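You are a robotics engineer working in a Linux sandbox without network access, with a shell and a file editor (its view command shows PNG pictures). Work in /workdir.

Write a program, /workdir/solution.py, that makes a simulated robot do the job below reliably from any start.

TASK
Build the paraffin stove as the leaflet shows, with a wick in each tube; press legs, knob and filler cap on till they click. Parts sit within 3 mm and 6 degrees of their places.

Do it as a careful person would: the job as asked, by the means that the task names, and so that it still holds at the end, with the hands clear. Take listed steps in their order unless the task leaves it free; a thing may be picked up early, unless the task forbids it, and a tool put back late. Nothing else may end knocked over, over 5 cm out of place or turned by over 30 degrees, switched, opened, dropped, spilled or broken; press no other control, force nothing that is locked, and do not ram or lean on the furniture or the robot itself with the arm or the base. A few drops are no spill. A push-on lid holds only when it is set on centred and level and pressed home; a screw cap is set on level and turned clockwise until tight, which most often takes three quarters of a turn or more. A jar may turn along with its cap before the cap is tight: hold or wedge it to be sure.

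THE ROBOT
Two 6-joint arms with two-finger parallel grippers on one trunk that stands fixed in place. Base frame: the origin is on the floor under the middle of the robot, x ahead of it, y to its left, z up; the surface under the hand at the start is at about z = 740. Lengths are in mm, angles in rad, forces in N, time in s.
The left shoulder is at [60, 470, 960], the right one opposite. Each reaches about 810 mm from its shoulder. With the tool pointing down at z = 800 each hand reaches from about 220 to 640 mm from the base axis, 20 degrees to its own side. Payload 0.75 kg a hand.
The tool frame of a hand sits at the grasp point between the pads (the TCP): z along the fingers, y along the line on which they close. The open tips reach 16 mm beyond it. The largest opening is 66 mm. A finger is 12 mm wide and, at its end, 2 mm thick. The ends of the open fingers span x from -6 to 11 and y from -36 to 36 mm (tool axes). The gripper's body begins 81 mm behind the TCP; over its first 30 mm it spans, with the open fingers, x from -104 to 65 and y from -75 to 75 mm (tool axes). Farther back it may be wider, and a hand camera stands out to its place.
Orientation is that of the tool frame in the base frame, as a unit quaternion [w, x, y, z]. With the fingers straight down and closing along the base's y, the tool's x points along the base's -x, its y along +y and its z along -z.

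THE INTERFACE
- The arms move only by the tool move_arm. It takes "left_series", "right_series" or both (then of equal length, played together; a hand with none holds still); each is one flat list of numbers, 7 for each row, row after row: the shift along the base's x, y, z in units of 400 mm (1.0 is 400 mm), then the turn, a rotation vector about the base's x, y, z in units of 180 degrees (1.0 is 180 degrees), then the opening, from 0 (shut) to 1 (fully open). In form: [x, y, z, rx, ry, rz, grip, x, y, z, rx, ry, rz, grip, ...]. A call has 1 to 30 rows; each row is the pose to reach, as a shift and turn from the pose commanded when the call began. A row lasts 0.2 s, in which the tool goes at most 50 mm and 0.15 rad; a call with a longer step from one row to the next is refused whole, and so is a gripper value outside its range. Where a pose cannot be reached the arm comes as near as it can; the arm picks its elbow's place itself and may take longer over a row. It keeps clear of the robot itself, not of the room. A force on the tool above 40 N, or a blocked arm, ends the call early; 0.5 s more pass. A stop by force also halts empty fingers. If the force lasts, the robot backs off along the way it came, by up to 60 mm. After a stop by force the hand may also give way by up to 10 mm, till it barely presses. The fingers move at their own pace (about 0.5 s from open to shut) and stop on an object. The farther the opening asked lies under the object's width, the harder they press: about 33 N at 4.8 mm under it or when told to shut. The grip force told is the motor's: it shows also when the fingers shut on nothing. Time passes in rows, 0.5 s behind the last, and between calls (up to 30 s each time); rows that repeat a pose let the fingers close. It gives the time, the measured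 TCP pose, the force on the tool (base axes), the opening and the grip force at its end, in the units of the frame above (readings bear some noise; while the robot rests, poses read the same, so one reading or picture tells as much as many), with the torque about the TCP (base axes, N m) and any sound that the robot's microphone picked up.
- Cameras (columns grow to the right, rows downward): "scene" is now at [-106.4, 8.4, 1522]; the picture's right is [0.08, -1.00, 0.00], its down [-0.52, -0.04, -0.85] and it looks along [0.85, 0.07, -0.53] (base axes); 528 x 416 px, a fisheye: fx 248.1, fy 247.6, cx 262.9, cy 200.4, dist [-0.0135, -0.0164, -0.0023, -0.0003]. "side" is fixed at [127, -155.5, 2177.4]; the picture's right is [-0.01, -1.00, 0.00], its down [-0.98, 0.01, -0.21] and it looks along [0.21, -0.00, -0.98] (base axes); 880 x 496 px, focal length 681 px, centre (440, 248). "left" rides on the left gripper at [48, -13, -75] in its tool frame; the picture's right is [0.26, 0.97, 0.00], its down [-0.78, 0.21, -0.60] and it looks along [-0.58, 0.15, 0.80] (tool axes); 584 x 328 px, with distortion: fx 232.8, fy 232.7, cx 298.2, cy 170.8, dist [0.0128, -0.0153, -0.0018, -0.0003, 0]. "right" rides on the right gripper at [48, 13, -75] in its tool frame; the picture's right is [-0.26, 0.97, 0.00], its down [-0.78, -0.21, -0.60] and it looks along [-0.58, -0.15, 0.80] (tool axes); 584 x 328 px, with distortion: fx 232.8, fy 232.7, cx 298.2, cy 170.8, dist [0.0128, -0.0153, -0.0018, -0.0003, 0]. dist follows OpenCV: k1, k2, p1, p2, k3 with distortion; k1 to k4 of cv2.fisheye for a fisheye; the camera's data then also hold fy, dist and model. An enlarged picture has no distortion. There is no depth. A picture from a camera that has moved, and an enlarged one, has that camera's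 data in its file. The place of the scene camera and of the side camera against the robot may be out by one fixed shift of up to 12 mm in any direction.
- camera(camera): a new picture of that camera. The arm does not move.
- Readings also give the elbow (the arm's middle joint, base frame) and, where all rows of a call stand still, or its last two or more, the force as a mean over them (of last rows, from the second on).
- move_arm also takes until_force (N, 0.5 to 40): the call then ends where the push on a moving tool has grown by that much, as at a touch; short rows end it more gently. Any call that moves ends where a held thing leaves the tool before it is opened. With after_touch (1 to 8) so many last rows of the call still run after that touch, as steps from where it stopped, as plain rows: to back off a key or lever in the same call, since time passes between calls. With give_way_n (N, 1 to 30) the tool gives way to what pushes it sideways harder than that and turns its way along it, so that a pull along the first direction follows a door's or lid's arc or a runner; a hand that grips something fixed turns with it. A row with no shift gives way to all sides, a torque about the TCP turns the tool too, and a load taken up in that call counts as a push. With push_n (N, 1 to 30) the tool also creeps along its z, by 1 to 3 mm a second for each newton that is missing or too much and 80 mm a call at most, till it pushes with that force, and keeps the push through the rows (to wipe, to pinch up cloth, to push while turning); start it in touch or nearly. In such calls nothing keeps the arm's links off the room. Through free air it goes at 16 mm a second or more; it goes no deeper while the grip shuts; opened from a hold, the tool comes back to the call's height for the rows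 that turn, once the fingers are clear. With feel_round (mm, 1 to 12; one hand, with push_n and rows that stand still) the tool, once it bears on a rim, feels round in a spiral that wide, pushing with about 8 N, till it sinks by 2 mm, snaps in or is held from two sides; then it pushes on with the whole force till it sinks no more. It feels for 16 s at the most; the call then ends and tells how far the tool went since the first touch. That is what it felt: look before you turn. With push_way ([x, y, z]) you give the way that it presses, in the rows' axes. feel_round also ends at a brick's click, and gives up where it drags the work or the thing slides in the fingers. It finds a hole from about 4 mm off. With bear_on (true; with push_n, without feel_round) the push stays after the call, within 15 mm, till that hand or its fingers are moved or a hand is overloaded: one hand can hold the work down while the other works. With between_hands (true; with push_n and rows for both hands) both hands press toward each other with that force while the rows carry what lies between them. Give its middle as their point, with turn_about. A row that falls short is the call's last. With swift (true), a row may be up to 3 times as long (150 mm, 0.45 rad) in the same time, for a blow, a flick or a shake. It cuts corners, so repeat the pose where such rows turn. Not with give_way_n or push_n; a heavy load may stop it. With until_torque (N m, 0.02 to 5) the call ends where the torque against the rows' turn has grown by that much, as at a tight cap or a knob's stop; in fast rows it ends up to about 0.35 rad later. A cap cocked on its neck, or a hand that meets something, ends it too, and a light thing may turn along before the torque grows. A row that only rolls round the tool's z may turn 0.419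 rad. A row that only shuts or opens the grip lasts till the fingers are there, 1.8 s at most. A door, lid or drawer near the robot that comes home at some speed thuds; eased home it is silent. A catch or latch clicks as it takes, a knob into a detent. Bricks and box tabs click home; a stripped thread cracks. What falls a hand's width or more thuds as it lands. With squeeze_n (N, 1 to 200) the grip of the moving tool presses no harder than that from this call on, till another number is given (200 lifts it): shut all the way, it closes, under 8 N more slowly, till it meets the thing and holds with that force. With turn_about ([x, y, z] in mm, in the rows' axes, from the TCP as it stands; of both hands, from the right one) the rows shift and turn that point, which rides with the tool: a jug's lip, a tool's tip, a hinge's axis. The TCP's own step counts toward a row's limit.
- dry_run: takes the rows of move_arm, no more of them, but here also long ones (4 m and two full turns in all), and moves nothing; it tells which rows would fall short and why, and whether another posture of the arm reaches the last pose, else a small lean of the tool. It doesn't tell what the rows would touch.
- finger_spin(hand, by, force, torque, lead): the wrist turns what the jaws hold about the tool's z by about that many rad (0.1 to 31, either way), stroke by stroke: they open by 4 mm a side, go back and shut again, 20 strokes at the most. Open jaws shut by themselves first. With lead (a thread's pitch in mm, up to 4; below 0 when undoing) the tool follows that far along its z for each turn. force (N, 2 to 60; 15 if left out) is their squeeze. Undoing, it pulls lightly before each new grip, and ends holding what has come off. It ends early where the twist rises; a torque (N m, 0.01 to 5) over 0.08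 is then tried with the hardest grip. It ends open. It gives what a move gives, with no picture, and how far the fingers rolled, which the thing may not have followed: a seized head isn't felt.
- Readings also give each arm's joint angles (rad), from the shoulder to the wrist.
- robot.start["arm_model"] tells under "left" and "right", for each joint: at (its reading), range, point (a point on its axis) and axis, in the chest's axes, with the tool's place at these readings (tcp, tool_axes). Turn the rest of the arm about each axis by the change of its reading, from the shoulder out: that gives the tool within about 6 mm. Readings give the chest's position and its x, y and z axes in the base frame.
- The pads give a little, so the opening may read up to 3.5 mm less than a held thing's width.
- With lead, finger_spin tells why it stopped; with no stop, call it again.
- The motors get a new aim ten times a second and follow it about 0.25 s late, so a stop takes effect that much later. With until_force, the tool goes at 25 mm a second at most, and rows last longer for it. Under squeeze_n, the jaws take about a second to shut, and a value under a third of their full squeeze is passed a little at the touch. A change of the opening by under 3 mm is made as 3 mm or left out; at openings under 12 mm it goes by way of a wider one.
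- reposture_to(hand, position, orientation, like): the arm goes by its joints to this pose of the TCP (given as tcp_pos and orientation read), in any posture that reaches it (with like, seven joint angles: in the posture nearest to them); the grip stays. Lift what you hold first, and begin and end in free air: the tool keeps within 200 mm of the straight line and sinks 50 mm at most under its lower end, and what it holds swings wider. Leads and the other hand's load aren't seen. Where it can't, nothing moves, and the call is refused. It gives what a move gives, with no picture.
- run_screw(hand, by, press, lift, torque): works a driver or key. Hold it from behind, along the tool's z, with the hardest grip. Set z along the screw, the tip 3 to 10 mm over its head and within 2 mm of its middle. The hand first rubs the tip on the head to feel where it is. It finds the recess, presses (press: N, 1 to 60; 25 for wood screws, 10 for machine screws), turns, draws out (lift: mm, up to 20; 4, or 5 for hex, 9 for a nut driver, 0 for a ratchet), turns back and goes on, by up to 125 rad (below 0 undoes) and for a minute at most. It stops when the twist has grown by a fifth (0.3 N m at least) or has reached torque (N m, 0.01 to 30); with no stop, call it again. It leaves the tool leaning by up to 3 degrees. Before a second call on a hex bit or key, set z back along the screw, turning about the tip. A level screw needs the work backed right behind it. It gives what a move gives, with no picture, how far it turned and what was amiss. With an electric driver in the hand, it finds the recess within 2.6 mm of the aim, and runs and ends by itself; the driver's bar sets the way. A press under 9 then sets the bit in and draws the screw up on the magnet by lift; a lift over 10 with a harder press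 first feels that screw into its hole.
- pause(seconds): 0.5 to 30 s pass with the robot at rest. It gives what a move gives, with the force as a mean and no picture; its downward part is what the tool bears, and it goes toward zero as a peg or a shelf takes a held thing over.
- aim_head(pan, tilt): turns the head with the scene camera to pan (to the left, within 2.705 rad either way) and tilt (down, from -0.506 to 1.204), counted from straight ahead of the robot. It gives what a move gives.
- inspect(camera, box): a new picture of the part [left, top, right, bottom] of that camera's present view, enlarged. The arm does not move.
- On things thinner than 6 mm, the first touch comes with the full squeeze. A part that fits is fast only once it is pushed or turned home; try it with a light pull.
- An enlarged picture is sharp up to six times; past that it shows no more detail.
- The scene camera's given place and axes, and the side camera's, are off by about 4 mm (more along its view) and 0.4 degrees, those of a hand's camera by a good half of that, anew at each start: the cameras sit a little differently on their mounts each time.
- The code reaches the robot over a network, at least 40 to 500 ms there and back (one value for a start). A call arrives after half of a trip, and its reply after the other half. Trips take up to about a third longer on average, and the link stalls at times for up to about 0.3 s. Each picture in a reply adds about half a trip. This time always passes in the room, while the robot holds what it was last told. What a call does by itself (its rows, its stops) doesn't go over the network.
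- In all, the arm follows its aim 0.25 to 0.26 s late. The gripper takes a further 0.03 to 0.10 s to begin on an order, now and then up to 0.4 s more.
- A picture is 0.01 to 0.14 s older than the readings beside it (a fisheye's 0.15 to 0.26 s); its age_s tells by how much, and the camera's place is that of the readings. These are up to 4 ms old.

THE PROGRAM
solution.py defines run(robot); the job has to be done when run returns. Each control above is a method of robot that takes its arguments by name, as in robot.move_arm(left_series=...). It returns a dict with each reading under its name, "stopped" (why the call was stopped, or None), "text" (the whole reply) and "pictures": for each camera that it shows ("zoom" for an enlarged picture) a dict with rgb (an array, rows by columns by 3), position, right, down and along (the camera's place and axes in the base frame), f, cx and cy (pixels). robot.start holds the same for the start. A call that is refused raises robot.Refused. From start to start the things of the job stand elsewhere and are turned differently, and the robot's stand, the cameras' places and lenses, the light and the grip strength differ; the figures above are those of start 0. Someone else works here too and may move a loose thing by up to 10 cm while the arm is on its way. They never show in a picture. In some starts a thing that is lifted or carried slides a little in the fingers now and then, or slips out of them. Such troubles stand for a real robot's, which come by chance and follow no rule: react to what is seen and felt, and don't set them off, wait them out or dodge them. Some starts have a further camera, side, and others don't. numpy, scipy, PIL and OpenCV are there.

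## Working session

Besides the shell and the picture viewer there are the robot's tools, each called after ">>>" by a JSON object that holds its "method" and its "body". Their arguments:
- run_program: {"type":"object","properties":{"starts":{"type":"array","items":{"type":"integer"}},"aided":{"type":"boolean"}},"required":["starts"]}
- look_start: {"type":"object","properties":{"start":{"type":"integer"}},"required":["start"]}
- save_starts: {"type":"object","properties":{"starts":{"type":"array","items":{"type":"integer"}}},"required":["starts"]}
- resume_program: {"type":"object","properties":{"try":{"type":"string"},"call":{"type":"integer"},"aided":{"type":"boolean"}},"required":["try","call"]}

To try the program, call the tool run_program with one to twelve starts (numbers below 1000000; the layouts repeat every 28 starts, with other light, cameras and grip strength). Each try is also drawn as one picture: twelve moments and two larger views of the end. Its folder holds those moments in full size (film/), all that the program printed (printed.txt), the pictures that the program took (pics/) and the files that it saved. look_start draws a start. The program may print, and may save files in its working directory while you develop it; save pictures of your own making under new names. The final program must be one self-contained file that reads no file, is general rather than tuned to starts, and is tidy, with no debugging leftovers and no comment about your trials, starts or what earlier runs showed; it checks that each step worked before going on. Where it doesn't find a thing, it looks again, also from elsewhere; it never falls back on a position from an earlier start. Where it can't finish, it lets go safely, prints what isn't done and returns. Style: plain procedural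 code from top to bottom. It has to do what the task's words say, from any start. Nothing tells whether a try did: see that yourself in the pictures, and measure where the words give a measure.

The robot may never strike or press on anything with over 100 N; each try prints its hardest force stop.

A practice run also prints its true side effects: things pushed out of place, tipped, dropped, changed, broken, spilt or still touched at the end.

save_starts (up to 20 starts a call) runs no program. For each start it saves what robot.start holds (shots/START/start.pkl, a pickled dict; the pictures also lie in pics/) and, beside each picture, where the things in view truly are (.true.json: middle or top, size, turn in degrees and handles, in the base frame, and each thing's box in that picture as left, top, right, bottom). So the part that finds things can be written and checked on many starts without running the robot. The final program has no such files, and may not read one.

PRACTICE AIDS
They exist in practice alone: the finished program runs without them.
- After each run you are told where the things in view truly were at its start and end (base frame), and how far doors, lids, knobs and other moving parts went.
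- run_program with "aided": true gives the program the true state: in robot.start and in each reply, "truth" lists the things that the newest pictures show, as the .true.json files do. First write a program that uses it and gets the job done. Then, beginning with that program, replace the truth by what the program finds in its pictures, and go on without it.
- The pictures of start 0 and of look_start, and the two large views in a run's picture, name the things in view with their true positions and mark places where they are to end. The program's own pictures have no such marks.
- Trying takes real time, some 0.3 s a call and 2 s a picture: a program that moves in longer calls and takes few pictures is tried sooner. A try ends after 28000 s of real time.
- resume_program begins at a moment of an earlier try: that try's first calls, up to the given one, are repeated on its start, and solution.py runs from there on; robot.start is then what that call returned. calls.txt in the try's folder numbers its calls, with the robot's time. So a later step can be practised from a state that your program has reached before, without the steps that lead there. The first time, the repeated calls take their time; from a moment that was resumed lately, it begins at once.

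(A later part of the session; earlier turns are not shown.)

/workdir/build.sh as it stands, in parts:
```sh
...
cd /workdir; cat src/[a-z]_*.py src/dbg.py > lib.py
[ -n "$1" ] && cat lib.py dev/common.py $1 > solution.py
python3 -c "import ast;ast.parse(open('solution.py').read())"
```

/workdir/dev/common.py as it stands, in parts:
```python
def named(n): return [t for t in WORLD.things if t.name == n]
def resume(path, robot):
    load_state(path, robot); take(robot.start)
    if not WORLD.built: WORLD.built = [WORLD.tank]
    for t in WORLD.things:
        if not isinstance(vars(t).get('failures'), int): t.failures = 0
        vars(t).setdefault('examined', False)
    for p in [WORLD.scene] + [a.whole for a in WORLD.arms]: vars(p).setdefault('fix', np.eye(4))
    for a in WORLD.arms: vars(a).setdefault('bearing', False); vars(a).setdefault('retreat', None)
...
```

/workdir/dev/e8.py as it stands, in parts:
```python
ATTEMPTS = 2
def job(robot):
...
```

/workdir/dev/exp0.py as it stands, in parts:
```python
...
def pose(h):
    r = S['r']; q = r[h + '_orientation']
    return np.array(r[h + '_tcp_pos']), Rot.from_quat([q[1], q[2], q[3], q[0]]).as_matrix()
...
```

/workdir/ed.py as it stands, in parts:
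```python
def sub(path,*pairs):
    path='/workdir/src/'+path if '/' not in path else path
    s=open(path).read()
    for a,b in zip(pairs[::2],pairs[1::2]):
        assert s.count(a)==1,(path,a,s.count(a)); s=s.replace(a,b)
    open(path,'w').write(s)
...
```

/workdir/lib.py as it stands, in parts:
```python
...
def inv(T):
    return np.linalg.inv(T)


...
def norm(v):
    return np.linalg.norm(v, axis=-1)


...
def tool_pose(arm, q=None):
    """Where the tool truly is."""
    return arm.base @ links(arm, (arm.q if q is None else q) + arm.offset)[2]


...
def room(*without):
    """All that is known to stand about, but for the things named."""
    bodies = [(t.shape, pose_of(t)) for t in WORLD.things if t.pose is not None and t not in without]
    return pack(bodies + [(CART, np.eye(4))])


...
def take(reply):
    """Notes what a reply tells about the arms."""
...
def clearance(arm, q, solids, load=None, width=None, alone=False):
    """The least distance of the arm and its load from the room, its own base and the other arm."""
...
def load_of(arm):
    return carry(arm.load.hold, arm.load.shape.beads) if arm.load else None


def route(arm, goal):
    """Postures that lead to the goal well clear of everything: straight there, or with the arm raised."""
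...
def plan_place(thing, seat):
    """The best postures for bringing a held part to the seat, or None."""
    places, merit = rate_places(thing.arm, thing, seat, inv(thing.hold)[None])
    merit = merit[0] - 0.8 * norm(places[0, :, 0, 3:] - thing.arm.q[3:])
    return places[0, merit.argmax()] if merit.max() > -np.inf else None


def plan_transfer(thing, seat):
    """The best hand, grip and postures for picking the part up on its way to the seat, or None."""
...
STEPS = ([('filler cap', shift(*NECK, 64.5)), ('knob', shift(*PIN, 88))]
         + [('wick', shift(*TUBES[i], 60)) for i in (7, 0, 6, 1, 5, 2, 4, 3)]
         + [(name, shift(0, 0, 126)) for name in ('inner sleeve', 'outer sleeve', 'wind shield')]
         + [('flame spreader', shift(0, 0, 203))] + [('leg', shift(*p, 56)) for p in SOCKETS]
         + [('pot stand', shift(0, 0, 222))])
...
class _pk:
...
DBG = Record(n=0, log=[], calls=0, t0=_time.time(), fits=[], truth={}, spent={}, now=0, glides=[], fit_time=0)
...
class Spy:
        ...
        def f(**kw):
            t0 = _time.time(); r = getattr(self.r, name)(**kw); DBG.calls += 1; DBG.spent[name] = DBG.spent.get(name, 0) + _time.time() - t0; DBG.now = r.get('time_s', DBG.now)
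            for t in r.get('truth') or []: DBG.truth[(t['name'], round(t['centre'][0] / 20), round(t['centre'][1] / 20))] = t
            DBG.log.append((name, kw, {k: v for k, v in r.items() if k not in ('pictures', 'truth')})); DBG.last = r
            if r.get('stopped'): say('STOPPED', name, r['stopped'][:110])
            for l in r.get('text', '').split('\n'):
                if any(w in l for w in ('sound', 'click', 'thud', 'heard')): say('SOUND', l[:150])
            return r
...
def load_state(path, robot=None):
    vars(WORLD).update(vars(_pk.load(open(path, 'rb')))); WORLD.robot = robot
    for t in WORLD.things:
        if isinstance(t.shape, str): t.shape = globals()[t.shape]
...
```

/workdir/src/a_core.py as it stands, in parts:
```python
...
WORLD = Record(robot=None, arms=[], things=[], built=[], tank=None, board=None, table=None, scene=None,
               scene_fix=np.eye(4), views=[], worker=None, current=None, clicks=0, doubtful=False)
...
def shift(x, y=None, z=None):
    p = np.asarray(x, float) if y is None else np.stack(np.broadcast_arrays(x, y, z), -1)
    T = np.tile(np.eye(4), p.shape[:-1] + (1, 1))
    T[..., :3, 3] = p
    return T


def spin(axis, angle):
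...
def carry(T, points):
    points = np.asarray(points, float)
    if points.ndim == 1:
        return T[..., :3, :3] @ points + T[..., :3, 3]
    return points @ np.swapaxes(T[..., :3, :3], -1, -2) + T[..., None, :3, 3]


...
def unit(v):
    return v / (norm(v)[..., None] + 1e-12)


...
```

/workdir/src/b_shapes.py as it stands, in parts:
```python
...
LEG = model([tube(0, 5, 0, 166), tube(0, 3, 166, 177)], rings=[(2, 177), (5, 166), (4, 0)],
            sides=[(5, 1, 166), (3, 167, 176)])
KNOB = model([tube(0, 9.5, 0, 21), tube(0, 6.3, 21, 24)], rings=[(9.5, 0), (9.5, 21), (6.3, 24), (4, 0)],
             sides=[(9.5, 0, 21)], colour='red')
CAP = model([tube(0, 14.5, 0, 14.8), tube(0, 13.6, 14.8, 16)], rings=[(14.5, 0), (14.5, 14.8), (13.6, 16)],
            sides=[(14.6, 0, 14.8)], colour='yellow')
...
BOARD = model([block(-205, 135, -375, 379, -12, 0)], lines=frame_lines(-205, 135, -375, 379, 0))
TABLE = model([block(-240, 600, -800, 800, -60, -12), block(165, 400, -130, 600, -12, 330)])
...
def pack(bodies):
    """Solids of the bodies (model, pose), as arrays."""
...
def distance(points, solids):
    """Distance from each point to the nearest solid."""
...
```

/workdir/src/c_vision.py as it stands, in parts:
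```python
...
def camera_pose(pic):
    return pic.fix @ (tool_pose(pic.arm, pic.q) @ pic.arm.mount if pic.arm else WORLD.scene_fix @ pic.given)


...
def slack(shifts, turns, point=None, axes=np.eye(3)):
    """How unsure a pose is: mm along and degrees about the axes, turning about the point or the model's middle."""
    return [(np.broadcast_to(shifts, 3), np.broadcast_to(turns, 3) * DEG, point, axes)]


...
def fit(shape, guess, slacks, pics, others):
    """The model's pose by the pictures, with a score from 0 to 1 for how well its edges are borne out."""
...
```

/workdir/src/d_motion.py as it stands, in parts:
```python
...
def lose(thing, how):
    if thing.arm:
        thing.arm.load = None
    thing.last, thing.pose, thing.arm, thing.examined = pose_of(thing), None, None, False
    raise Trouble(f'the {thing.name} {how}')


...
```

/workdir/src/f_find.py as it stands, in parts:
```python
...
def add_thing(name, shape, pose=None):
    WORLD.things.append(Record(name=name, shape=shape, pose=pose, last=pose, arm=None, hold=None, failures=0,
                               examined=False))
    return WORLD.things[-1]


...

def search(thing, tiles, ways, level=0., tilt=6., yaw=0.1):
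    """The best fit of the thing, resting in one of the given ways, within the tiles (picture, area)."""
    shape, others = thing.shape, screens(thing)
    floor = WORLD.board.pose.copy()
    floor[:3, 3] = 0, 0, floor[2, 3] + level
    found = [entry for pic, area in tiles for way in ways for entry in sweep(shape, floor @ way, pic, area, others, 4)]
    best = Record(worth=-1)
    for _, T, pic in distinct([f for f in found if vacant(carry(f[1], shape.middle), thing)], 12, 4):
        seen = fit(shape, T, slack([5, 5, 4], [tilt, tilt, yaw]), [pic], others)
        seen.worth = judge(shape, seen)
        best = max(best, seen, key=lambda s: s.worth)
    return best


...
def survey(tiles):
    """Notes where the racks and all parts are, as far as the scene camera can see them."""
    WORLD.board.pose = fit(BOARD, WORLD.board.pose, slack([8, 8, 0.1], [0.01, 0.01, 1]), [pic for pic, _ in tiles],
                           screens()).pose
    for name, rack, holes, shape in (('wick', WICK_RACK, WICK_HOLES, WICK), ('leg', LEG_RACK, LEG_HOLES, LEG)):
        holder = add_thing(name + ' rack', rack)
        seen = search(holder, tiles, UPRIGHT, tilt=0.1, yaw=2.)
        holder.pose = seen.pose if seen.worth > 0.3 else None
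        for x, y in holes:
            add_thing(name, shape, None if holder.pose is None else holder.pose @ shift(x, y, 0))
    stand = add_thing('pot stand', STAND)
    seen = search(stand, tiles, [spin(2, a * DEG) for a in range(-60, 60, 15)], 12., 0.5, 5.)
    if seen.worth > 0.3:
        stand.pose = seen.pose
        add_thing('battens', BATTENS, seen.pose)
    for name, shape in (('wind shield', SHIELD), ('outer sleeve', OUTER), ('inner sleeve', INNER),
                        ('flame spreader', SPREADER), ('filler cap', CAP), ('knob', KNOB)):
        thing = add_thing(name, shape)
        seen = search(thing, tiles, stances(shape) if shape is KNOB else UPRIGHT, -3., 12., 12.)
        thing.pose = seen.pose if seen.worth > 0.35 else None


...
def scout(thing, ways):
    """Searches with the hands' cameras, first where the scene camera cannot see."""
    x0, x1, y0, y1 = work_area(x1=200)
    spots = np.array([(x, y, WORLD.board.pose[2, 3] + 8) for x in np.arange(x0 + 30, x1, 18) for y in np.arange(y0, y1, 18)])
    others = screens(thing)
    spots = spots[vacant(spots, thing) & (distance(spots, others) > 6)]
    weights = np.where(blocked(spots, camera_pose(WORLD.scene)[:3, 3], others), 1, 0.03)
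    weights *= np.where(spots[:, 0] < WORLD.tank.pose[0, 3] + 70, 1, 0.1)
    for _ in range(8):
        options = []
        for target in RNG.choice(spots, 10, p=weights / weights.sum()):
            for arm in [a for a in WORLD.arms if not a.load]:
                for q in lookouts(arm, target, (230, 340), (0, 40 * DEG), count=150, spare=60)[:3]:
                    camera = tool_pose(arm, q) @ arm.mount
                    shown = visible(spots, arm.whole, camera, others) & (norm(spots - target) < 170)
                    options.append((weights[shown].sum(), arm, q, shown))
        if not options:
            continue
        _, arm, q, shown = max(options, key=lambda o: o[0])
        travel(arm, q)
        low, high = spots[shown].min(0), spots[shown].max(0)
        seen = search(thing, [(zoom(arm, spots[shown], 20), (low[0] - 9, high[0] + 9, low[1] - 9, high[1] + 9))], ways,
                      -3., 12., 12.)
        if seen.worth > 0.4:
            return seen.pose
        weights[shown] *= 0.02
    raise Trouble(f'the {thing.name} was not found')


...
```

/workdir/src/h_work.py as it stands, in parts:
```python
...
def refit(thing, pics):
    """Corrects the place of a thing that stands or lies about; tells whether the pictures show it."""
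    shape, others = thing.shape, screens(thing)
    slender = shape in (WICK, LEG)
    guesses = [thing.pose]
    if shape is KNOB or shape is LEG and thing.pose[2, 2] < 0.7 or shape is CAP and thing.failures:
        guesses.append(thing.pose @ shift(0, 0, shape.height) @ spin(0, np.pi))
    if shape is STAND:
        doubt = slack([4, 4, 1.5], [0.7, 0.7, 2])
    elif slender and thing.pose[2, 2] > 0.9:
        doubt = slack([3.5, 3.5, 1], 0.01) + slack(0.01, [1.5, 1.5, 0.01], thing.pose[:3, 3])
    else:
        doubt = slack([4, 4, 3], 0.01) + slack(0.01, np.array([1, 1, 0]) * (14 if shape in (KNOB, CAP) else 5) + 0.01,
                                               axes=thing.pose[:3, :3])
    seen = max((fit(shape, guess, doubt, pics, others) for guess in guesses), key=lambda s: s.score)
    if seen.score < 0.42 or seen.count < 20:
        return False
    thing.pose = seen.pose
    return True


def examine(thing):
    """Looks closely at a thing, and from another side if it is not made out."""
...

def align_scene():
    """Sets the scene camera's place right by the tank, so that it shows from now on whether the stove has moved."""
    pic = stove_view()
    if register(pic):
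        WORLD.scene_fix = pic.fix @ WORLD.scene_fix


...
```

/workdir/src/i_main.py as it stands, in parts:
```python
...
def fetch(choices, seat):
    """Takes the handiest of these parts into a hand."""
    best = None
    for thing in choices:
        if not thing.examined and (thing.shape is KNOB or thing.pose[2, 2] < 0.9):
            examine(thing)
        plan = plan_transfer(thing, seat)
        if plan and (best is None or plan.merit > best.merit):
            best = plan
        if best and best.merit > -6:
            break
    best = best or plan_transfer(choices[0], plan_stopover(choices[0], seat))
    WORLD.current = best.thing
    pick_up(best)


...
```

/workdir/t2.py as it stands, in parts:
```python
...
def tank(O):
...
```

```bash
cd /workdir; python3 - <<'E'
from ed import *
sub('b_shapes.py',"rings=[(14.5, 0), (14.5, 14.8), (13.6, 16)]","rings=[(14.5, 0), (12, 0), (14.5, 14.8), (13.6, 16)]")
sub('f_find.py',"def search(thing",'''def grounded(shape, seen):
    """A fit's pose, slid along the line of sight till the part just rests on the board or the table."""
    ray = unit(camera_pose(seen.seen[0].pic)[:3, 3] - carry(seen.pose, shape.middle))
    moves = np.outer(np.arange(-8, 12, 0.5), ray)
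    floor = pack([(BOARD, WORLD.board.pose), (TABLE, WORLD.table.pose)])
    first = np.argmax(distance(carry(seen.pose, shape.beads) + moves[:, None], floor).min(1) > -0.2)
    return shift(moves[first]) @ seen.pose if first else seen.pose


def search(thing''',
"thing.pose = seen.pose if seen.worth > 0.35 else None","thing.pose = grounded(shape, seen) if seen.worth > 0.35 else None",
"            return seen.pose\n        weights","            return grounded(thing.shape, seen)\n        weights",
"examined=False))","examined=False, tumbled=shape is KNOB))")
sub('d_motion.py',"""    if thing.arm:
        thing.arm.load = None
    thing.last""","""    if thing.arm:
        thing.arm.load, thing.tumbled = None, True
    thing.last""")
sub('h_work.py',"""    guesses = [thing.pose]
    if shape is KNOB or shape is LEG and thing.pose[2, 2] < 0.7 or shape is CAP and thing.failures:
        guesses.append(thing.pose @ shift(0, 0, shape.height) @ spin(0, np.pi))
""","",
"slack([4, 4, 3], 0.01) + slack(0.01","slack([4, 4, 2], 0.01) + slack(0.01",
"""    seen = max((fit(shape, guess, doubt, pics, others) for guess in guesses), key=lambda s: s.score)
""","""    seen = fit(shape, thing.pose, doubt, pics, others)
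    if thing.tumbled and shape in (KNOB, CAP, LEG):
        flipped = fit(shape, thing.pose @ shift(0, 0, shape.height) @ spin(0, np.pi), doubt, pics, others)
        seen = flipped if flipped.score > seen.score + 0.03 else seen
""")
sub('i_main.py',"""        if not thing.examined and (thing.shape is KNOB or thing.pose[2, 2] < 0.9):
            examine(thing)
        plan = plan_transfer(thing, seat)
""","""        plan = plan_transfer(thing, seat)
        if not thing.examined and (thing.tumbled or plan is None and len(choices) == 1):
            examine(thing)
            plan = plan_transfer(thing, seat)
""")
s=open('dev/common.py').read().replace("vars(t).setdefault('examined', False)","vars(t).setdefault('examined', False); vars(t).setdefault('tumbled', t.shape is KNOB)"); open('dev/common.py','w').write(s)
s=open('dev/e8.py').read().replace("ATTEMPTS = 2","ATTEMPTS = 3").replace("    align_scene()\n","    align_scene(); named('filler cap')[0].pose[:3, 3] = 273.4, -26.5, 751\n"); open('dev/e8.py','w').write(s)
E
./build.sh dev/e8.py; cat > lp.sh <<'E'
#!/bin/bash
# compact print of the last run
cd /workdir; d=${2:-$(ls -d runs/*/ | tail -1)}; cut -c1-150 $d/printed.txt | grep -v "STOVE.*sc 0.[5-9]" | grep -v "state s" | grep -v "${1:-XXXX}"
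E
chmod +x lp.sh
```

```text
(no output)
```

>>> {"method": "resume_program", "body": {"try": "runs/013_start11", "call": 123}}

```text
start 11: the program ran to its end; ended at 352 s after 108 calls; force stops 0; side effects: st wick3 is still touched; picture: runs/020_start11/film.png
truly, at the start (base frame, mm): stove tank middle [480.0, -20.0, 819.0], turned -90.0 degrees; glass fibre wick middle [318.0, 315.0, 793.0], turned -90.0 degrees; glass fibre wick middle [318.0, 279.0, 793.0], turned -90.0 degrees; glass fibre wick middle [318.0, 243.0, 793.0], turned -90.0 degrees; glass fibre wick middle [318.0, 207.0, 793.0], turned -90.0 degrees; glass fibre wick middle [363.0, 315.0, 793.0], turned -90.0 degrees; glass fibre wick middle [363.0, 279.0, 793.0], turned -90.0 degrees; glass fibre wick middle [363.0, 243.0, 793.0], turned -90.0 degrees; glass fibre wick middle [363.0, 207.0, 793.0], turned -90.0 degrees; inner sleeve middle [413.0, -195.0, 794.0], turned -90.0 degrees; outer sleeve middle [323.0, -374.0, 797.0], turned -140.0 degrees; wind shield middle [582.0, -323.0, 798.0], turned -105.0 degrees; flame spreader middle [310.0, -219.0, 766.0], turned -168.0 degrees; pot stand middle [508.0, 235.0, 775.0], turned -90.0 degrees; stove leg middle [318.0, 155.0, 840.0], turned -90.0 degrees; stove leg middle [318.0, 115.0, 840.0], turned -90.0 degrees
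truly, at the end (base frame, mm): stove tank middle [480.0, -20.0, 819.0], turned -90.0 degrees; glass fibre wick middle [318.0, 315.0, 793.0], turned -90.0 degrees; glass fibre wick middle [318.0, 279.0, 793.0], turned -90.0 degrees; glass fibre wick middle [318.0, 243.0, 793.0], turned -90.0 degrees; glass fibre wick middle [316.0, 207.0, 851.0], turned -90.0 degrees; glass fibre wick middle [363.0, 315.0, 793.0], turned -90.0 degrees; glass fibre wick middle [363.0, 279.0, 793.0], turned -90.0 degrees; glass fibre wick middle [363.0, 243.0, 793.0], turned -90.0 degrees; glass fibre wick middle [363.0, 207.0, 793.0], turned -90.0 degrees; inner sleeve middle [413.0, -195.0, 794.0], turned -90.0 degrees; outer sleeve middle [323.0, -374.0, 797.0], turned -140.0 degrees; wind shield middle [582.0, -323.0, 798.0], turned -105.0 degrees; flame spreader middle [310.0, -219.0, 766.0], turned -168.0 degrees; pot stand middle [508.0, 235.0, 775.0], turned -90.0 degrees; stove leg middle [318.0, 155.0, 840.0], turned -90.0 degrees; stove leg middle [318.0, 115.0, 840.0], turned -90.0 degrees
]
[57]   fit15 KNOB [57] sc 0.79 n 125 [0.4  0.11 0.01] [-0.01 -0.14  0.08]
[57]   fit16 KNOB [57] sc 0.53 n 120 [-0.73  0.25  0.02] [ 1.19 13.77  0.77]
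[59]   fit17 KNOB [57, 59] sc 0.76 n 260 [-0.15  0.17  0.01] [ 0.   -0.   -0.02]
[59]   fit18 KNOB [57, 59] sc 0.52 n 233 [ 1.76  0.08 -1.17] [ -1.39 -16.32  -0.89]
[62] pick_up knob right -7.7 t85d h14 width 17.5 [-2.6, -2.5, -2.9]
[63]   fit19 STOVE [63] sc 0.72 n 622 [-0.08 -0.26 -0.  ] [ 0.    0.   -0.16]
[70]   fit20 STOVE [70] sc 0.76 n 140 [-0.07  0.47  0.43] [ 0.11 -0.12  0.09]
[76]   fit21 STOVE [76] sc 0.73 n 127 [-0.6   0.11 -0.09] [0.07 0.16 0.09]
[76]   fit22 KNOB [70, 76] sc 0.77 n 150 [-0.44 -1.   -1.88] [ 0.14 -0.22 -0.02]
[76] measure [-0.46 -0.49 23.32] [-0.48 -0.23]
[78] enter True [0.77 1.   6.26] [-0.03  0.  ] [0.7, -0.5, 0.5]
[82] SOUND heard: snap
[83] press True [0.53 0.55 0.85] [-0.09  0.05]
[86]   fit23 STOVE [86] sc 0.79 n 85 [-0.25 -0.72 -0.39] [-0.    0.13 -0.01]
[87]   fit24 STOVE [87] sc 0.66 n 99 [-0.55  0.06  0.23] [-0.03 -0.01  0.09]
[87]   fit25 KNOB [86, 87] sc 0.72 n 179 [-0.22  0.46  0.29] [ 0.   -0.05 -0.  ]
[87] seated True knob [-0.21  0.46  0.29] [-0.05 -0.  ]
[87] === DONE knob 2 time 319.1 real 191.86
[87] state s2_87
[93]   fit26 WICK [93] sc 0.78 n 67 [-0.79 -0.97  1.58] [0.02 0.18 0.  ]
[95]   fit27 WICK [93, 95] sc 0.78 n 134 [-1.2  -0.07  0.39] [ 0.01 -0.07  0.  ]
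[99] pick_up wick left -3.3 t50d h73 width 6.6 [1.2, -1.3, -3.4]
[100]   fit28 STOVE [100] sc 0.71 n 641 [ 0.02  0.07 -0.  ] [0.   0.   0.12]
trying again: the left arm finds no clear way
[106]   fit29 STOVE [106] sc 0.72 n 642 [-0.01  0.01 -0.  ] [0.   0.   0.03]
trying again: the left arm finds no clear way
[107]   fit30 STOVE [107] sc 0.72 n 642 [ 0.  0. -0.] [0.   0.   0.01]
trying again: the left arm finds no clear way
olution.py", line 1817, in guarded
    try: job(Spy(robot))
         ~~~^^^^^^^^^^^^
  File "solution.py", line 1861, in job
    for step in STEPS[:5]: install(*step)
                           ~~~~~~~^^^^^^^
  File "solution.py", line 1848, in install
    _install(name, nominal); say('=== DONE', name, len(WORLD.built) - 1, 'time', DBG.now, 'real', _time.time() - DBG.t0); save_state(f's{len(WORLD.built) - 1}_{DBG.calls}')
    ~~~~~~~~^^^^^^^^^^^^^^^
  File "solution.py", line 1713, in install
    raise Trouble(f'the {name} could not be fitted')
<run_path>.Trouble: the wick could not be fitted

[107] real time 232.23 {'reposture_to': 63, 'inspect': 17, 'move_arm': 143} fits 3.62
```

```bash
cd /workdir; ./lp.sh | head -48
```

```text
[10]   fit2 CAP [10] sc 0.79 n 119 [-0.29  0.22 -0.6 ] [-1.69 -0.03 -0.  ]
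[12]   fit3 CAP [10, 12] sc 0.77 n 238 [-0.12 -0.23  0.7 ] [-0.86  0.56 -0.  ]
[16] pick_up filler cap right -6.0 t40u h11 width 27.6 [-1.0, 0.0, -2.7]
[27]   fit7 CAP [23, 27] sc 0.77 n 124 [-1.06  0.44  0.32] [0.54 0.12 0.02]
[27] measure [ 2.22  0.96 21.4 ] [-0.55 -0.67]
[34] enter True [-0.08  0.38  4.83] [-0.51 -0.26] [10.0, 4.1, 0.0]
[38] SOUND heard: snap
[39] press True [-0.12 -0.68 -2.09] [-0.34  0.87]
[44]   fit12 CAP [42, 44] sc 0.79 n 134 [-0.14 -0.18 -2.06] [0.19 0.3  0.  ]
[44] seated True filler cap [-0.18 -0.15 -2.06] [ 0.3  -0.19]
[44] === DONE filler cap 1 time 256.9 real 113.04
[50]   fit13 KNOB [50] sc 0.76 n 144 [0.35 2.71 3.84] [-0.64 -7.41 -0.26]
[50]   fit14 KNOB [50] sc 0.67 n 123 [3.24 2.41 3.66] [-0.63 -7.28 -0.23]
[57]   fit15 KNOB [57] sc 0.79 n 125 [0.4  0.11 0.01] [-0.01 -0.14  0.08]
[57]   fit16 KNOB [57] sc 0.53 n 120 [-0.73  0.25  0.02] [ 1.19 13.77  0.77]
[59]   fit17 KNOB [57, 59] sc 0.76 n 260 [-0.15  0.17  0.01] [ 0.   -0.   -0.02]
[59]   fit18 KNOB [57, 59] sc 0.52 n 233 [ 1.76  0.08 -1.17] [ -1.39 -16.32  -0.89]
[62] pick_up knob right -7.7 t85d h14 width 17.5 [-2.6, -2.5, -2.9]
[76]   fit22 KNOB [70, 76] sc 0.77 n 150 [-0.44 -1.   -1.88] [ 0.14 -0.22 -0.02]
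[76] measure [-0.46 -0.49 23.32] [-0.48 -0.23]
[78] enter True [0.77 1.   6.26] [-0.03  0.  ] [0.7, -0.5, 0.5]
[82] SOUND heard: snap
[83] press True [0.53 0.55 0.85] [-0.09  0.05]
[87]   fit25 KNOB [86, 87] sc 0.72 n 179 [-0.22  0.46  0.29] [ 0.   -0.05 -0.  ]
[87] seated True knob [-0.21  0.46  0.29] [-0.05 -0.  ]
[87] === DONE knob 2 time 319.1 real 191.86
[93]   fit26 WICK [93] sc 0.78 n 67 [-0.79 -0.97  1.58] [0.02 0.18 0.  ]
[95]   fit27 WICK [93, 95] sc 0.78 n 134 [-1.2  -0.07  0.39] [ 0.01 -0.07  0.  ]
[99] pick_up wick left -3.3 t50d h73 width 6.6 [1.2, -1.3, -3.4]
trying again: the left arm finds no clear way
trying again: the left arm finds no clear way
trying again: the left arm finds no clear way
olution.py", line 1817, in guarded
    try: job(Spy(robot))
         ~~~^^^^^^^^^^^^
  File "solution.py", line 1861, in job
    for step in STEPS[:5]: install(*step)
                           ~~~~~~~^^^^^^^
  File "solution.py", line 1848, in install
    _install(name, nominal); say('=== DONE', name, len(WORLD.built) - 1, 'time', DBG.now, 'real', _time.time() - DBG.t0); save_state(f's{len(WORLD.bui
    ~~~~~~~~^^^^^^^^^^^^^^^
  File "solution.py", line 1713, in install
    raise Trouble(f'the {name} could not be fitted')
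<run_path>.Trouble: the wick could not be fitted

[107] real time 232.23 {'reposture_to': 63, 'inspect': 17, 'move_arm': 143} fits 3.62
```

```bash
cd /workdir; cat > t19.py <<'E'
from lib import *; import lib,time
DBG.quiet=True
load_state('runs/020_start11/s2_87.state'); L,R=WORLD.arms
log,fits,truth=lib._pk.load(open('runs/020_start11/log.pkl','rb'))
take([l for l in log if 'left_tcp_pos' in l[2]][-1][2])
P=[f for f in fits if f['shape']=='WICK'][-1]['pose']
t=min([t for t in WORLD.things if t.name=='wick'],key=lambda t:norm(t.pose[:3,3]-P[:3,3]))
t.hold=inv(tool_pose(L))@shift(0,0,58)@P; t.arm=L; L.load=t; t.width=6.6
ps=plan_place(t,WORLD.tank.pose@STEPS[2][1]); print(L.q,ps[0],R.q)
print(clearance(L,np.array([L.q,ps[0]]),room(t),load_of(L)))
t0=time.time(); print(route(L,ps[0]),time.time()-t0)
path=np.linspace(L.q,ps[0],12); print(clearance(L,path,room(t),load_of(L))); print(tool_pose(L,path)[:,:3,3].T)
E
python3 t19.py; cat > gl.py <<'E'
import sys; from lib import *; import lib
G=lib._pk.load(open(sys.argv[1]+'/glides.pkl','rb'))
for g in G[int(sys.argv[2]):int(sys.argv[3])]:
    print(g['call'],g['side'][0],g['by'][:14],'way',g['way'][:3].round(1),'miss',g['miss'][:3].round(1),'dq',((g['goal']-g['q0'])*1000).round().astype(int),'err',((g['q']-g['goal'])*1000).round().astype(int))
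print(G[-1]['drag'], [g for g in G if g['side']=='right'][-1]['drag'],sep='\n')
E
python3 gl.py runs/020_start11 0 40
```

```text
[-1.23  0.09  2.36  1.21  0.81 -2.19] [-0.92  0.65  1.04  0.45  0.65 -0.66] [ 0.1 -0.5  1.9  0.   1.2 -0. ]
[29.24 31.32]
None 0.7885158061981201
[29.24  0.5  -1.25 -4.99  2.5  13.6  19.26 -0.19  2.39 -2.14 12.21 31.32]
[[301.62 315.75 331.01 347.37 364.78 383.15 402.38 422.33 442.83 463.69 484.68 505.54]
 [209.02 181.96 155.37 129.43 104.35  80.33  57.6   36.4   16.96  -0.51 -15.77 -28.63]
 [890.62 895.19 900.42 906.45 913.39 921.37 930.49 940.81 952.39 965.25 979.4  994.81]]
11 r go<pick_up way [ -8.5  29.1 -34.7] miss [-1.5 -0.7 -1.1] dq [ 77 121 -89  22 -62  34] err [ 2  0  7 14 -4 -9]
13 r go<pick_up way [ -2.1  15.9 -16.8] miss [1.4 1.8 0.5] dq [ 30  68 -67 -15 -12  40] err [ 0  3 -7  0  1  3]
14 r go<pick_up way [-1.4 -1.8 -0.5] miss [-0.1 -0.2 -0.9] dq [ 0 -3  7  0 -1 -3] err [ -1   2   1   9   1 -13]
16 r withdraw<pick_ way [ 0.  0. 50.] miss [ 0.7  1.5 -0.8] dq [   0 -128    7 -170   44  204] err [  1   7 -11 -11   4   5]
21 r go<align way [-19.1  31.3  -3.8] miss [ 0.7 -2.9 -1.6] dq [ 70  -5  23   6 -54  43] err [-4 -1  6 -3 -3  1]
22 r go<align way [-0.7  2.9  1.6] miss [2.3 0.9 1.9] dq [ 4  1 -6  3  3 -1] err [ -1   4 -14  -3   6  -6]
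28 r go<enter way [-2.1 -0.9 -6.9] miss [0.1 0.  0.1] dq [ 2  9  3 -8 -2  6] err [ 1  1 -3 -6  2  7]
29 r enter<g way [ -0.1  -0.  -13.1] miss [ 1.5 -0.2  6.6] dq [ -1  21   9  22 -22 -32] err [ -3 -11   0   4   4  -3]
30 r enter<g way [-1.4  1.7 -6.6] miss [ 1.4 -1.3  6.5] dq [ 5 13 -5 -5 -3  7] err [ -4 -13   4   3   3   0]
31 r enter<g way [-3.  -0.1 -6.5] miss [2.8 0.1 6.3] dq [ 3  6 10  1 -7 -7] err [-3 -6 -9 -1  6  8]
32 r enter<g way [-1.4 -1.7 -6.3] miss [1.3 1.7 6.2] dq [ -1   8   5   0  -3 -10] err [ 1 -8 -3  2  1  3]
33 r enter<g way [ 0.3 -0.3 -6.2] miss [0.1 0.5 6. ] dq [  0  15 -10  -6   3   3] err [-1 -7 -6 -1 13  7]
34 r enter<g way [-4.5  0.1 -6. ] miss [ 2.8 -0.1  3.3] dq [  6  -5  30   8 -25 -14] err [-3 -1 -9  0  4 -5]
35 r put_in<install way [ 0.2 -0.3 -6.8] miss [0.9 0.  2.2] dq [-1 16 -8 -1  2  1] err [-1 -2 -4 -2  3  3]
41 r withdraw<let_g way [  0.2 -34.2  43. ] miss [-0.4 -0.  -0.9] dq [ -60 -119   67  -25   75   -3] err [ 2  0  2 -4 -3  4]
58 r go<pick_up way [  4.7  -1.  -47.1] miss [2.1 0.7 2.7] dq [ -8  95   7  -3 -97   1] err [-1 -3 -5  1  1 -2]
60 r go<pick_up way [  1.4  -1.1 -27. ] miss [0.  0.1 1.4] dq [ -4  59  -5  -2 -47  -1] err [ 2 -3  0 -5  3  1]
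62 r withdraw<pick_ way [ 0.  0. 50.] miss [-1.   0.1 -1.9] dq [  0 -94 -20   7 114 -12] err [ 2  1  6 -2 -7  3]
69 r go<align way [  0.4   0.9 -21.4] miss [-1.  -1.1 -1.6] dq [  0  69 -16   4 -52  -9] err [ 1 -1  5  2  1 -3]
77 r go<enter way [ 0.6  0.5 -4.3] miss [-0.2  0.1 -1.1] dq [-1 10 -6 -2  3  6] err [ 0  4 -1  0 -4  2]
78 r enter<g way [  0.2  -0.1 -11.9] miss [0.8 1.  0.3] dq [ -1  38 -10   1 -28  -6] err [ 0  1 -5 -1  4  0]
79 r put_in<install way [-0.8 -1.  -8.3] miss [0.9 1.1 3.9] dq [  0  25  -3   1 -22  -2] err [ 0 -6 -2  1  2 -3]
85 r withdraw<let_g way [-27.8 -47.1   5.3] miss [ 0.2  1.9 -0.6] dq [ -19  -76  211  -14 -134  -11] err [ 3  4 -7  3  3 -4]
94 l go<pick_up way [ 34.3  -2.3 -26.8] miss [ 1.  -0.2  1.2] dq [ 120  117  -19  174  -86 -106] err [ 7 -8  1 -1 -8  1]
96 l go<pick_up way [ 16.3   0.4 -17.1] miss [-1.1  2.2 -2.1] dq [ 53  74 -17  95 -27 -62] err [-2  4  3 -5  1  5]
97 l go<pick_up way [ 1.1 -2.2  2.1] miss [-0.5 -0.2 -0.9] dq [ 2 -4 -3  5 -1 -5] err [-2  4 -4 -9  1  5]
99 l withdraw<pick_ way [ 0.  0. 60.] miss [-1.   0.4 -3.5] dq [   2 -200  -26 -202   46  300] err [-2 11 -3 -8  2 -2]
[[ -3.04   0.     0.46   0.  ]
 [ -0.66 -14.86   5.34  17.9 ]
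 [ -2.18  -5.15   5.18   5.08]
 [  0.05  -0.03   5.16   1.01]
 [  1.67  -3.57   3.33   0.  ]
 [ -0.05   0.     6.18   0.  ]]
[[  1.07   0.     3.45   0.  ]
 [ -1.09 -22.6    4.34  13.97]
 [ -7.41  -0.64   6.84   0.13]
 [ -0.23  -0.42   1.29   0.79]
 [ -0.24  -2.03   3.18   0.65]
 [  1.06   0.     5.44   0.  ]]
```

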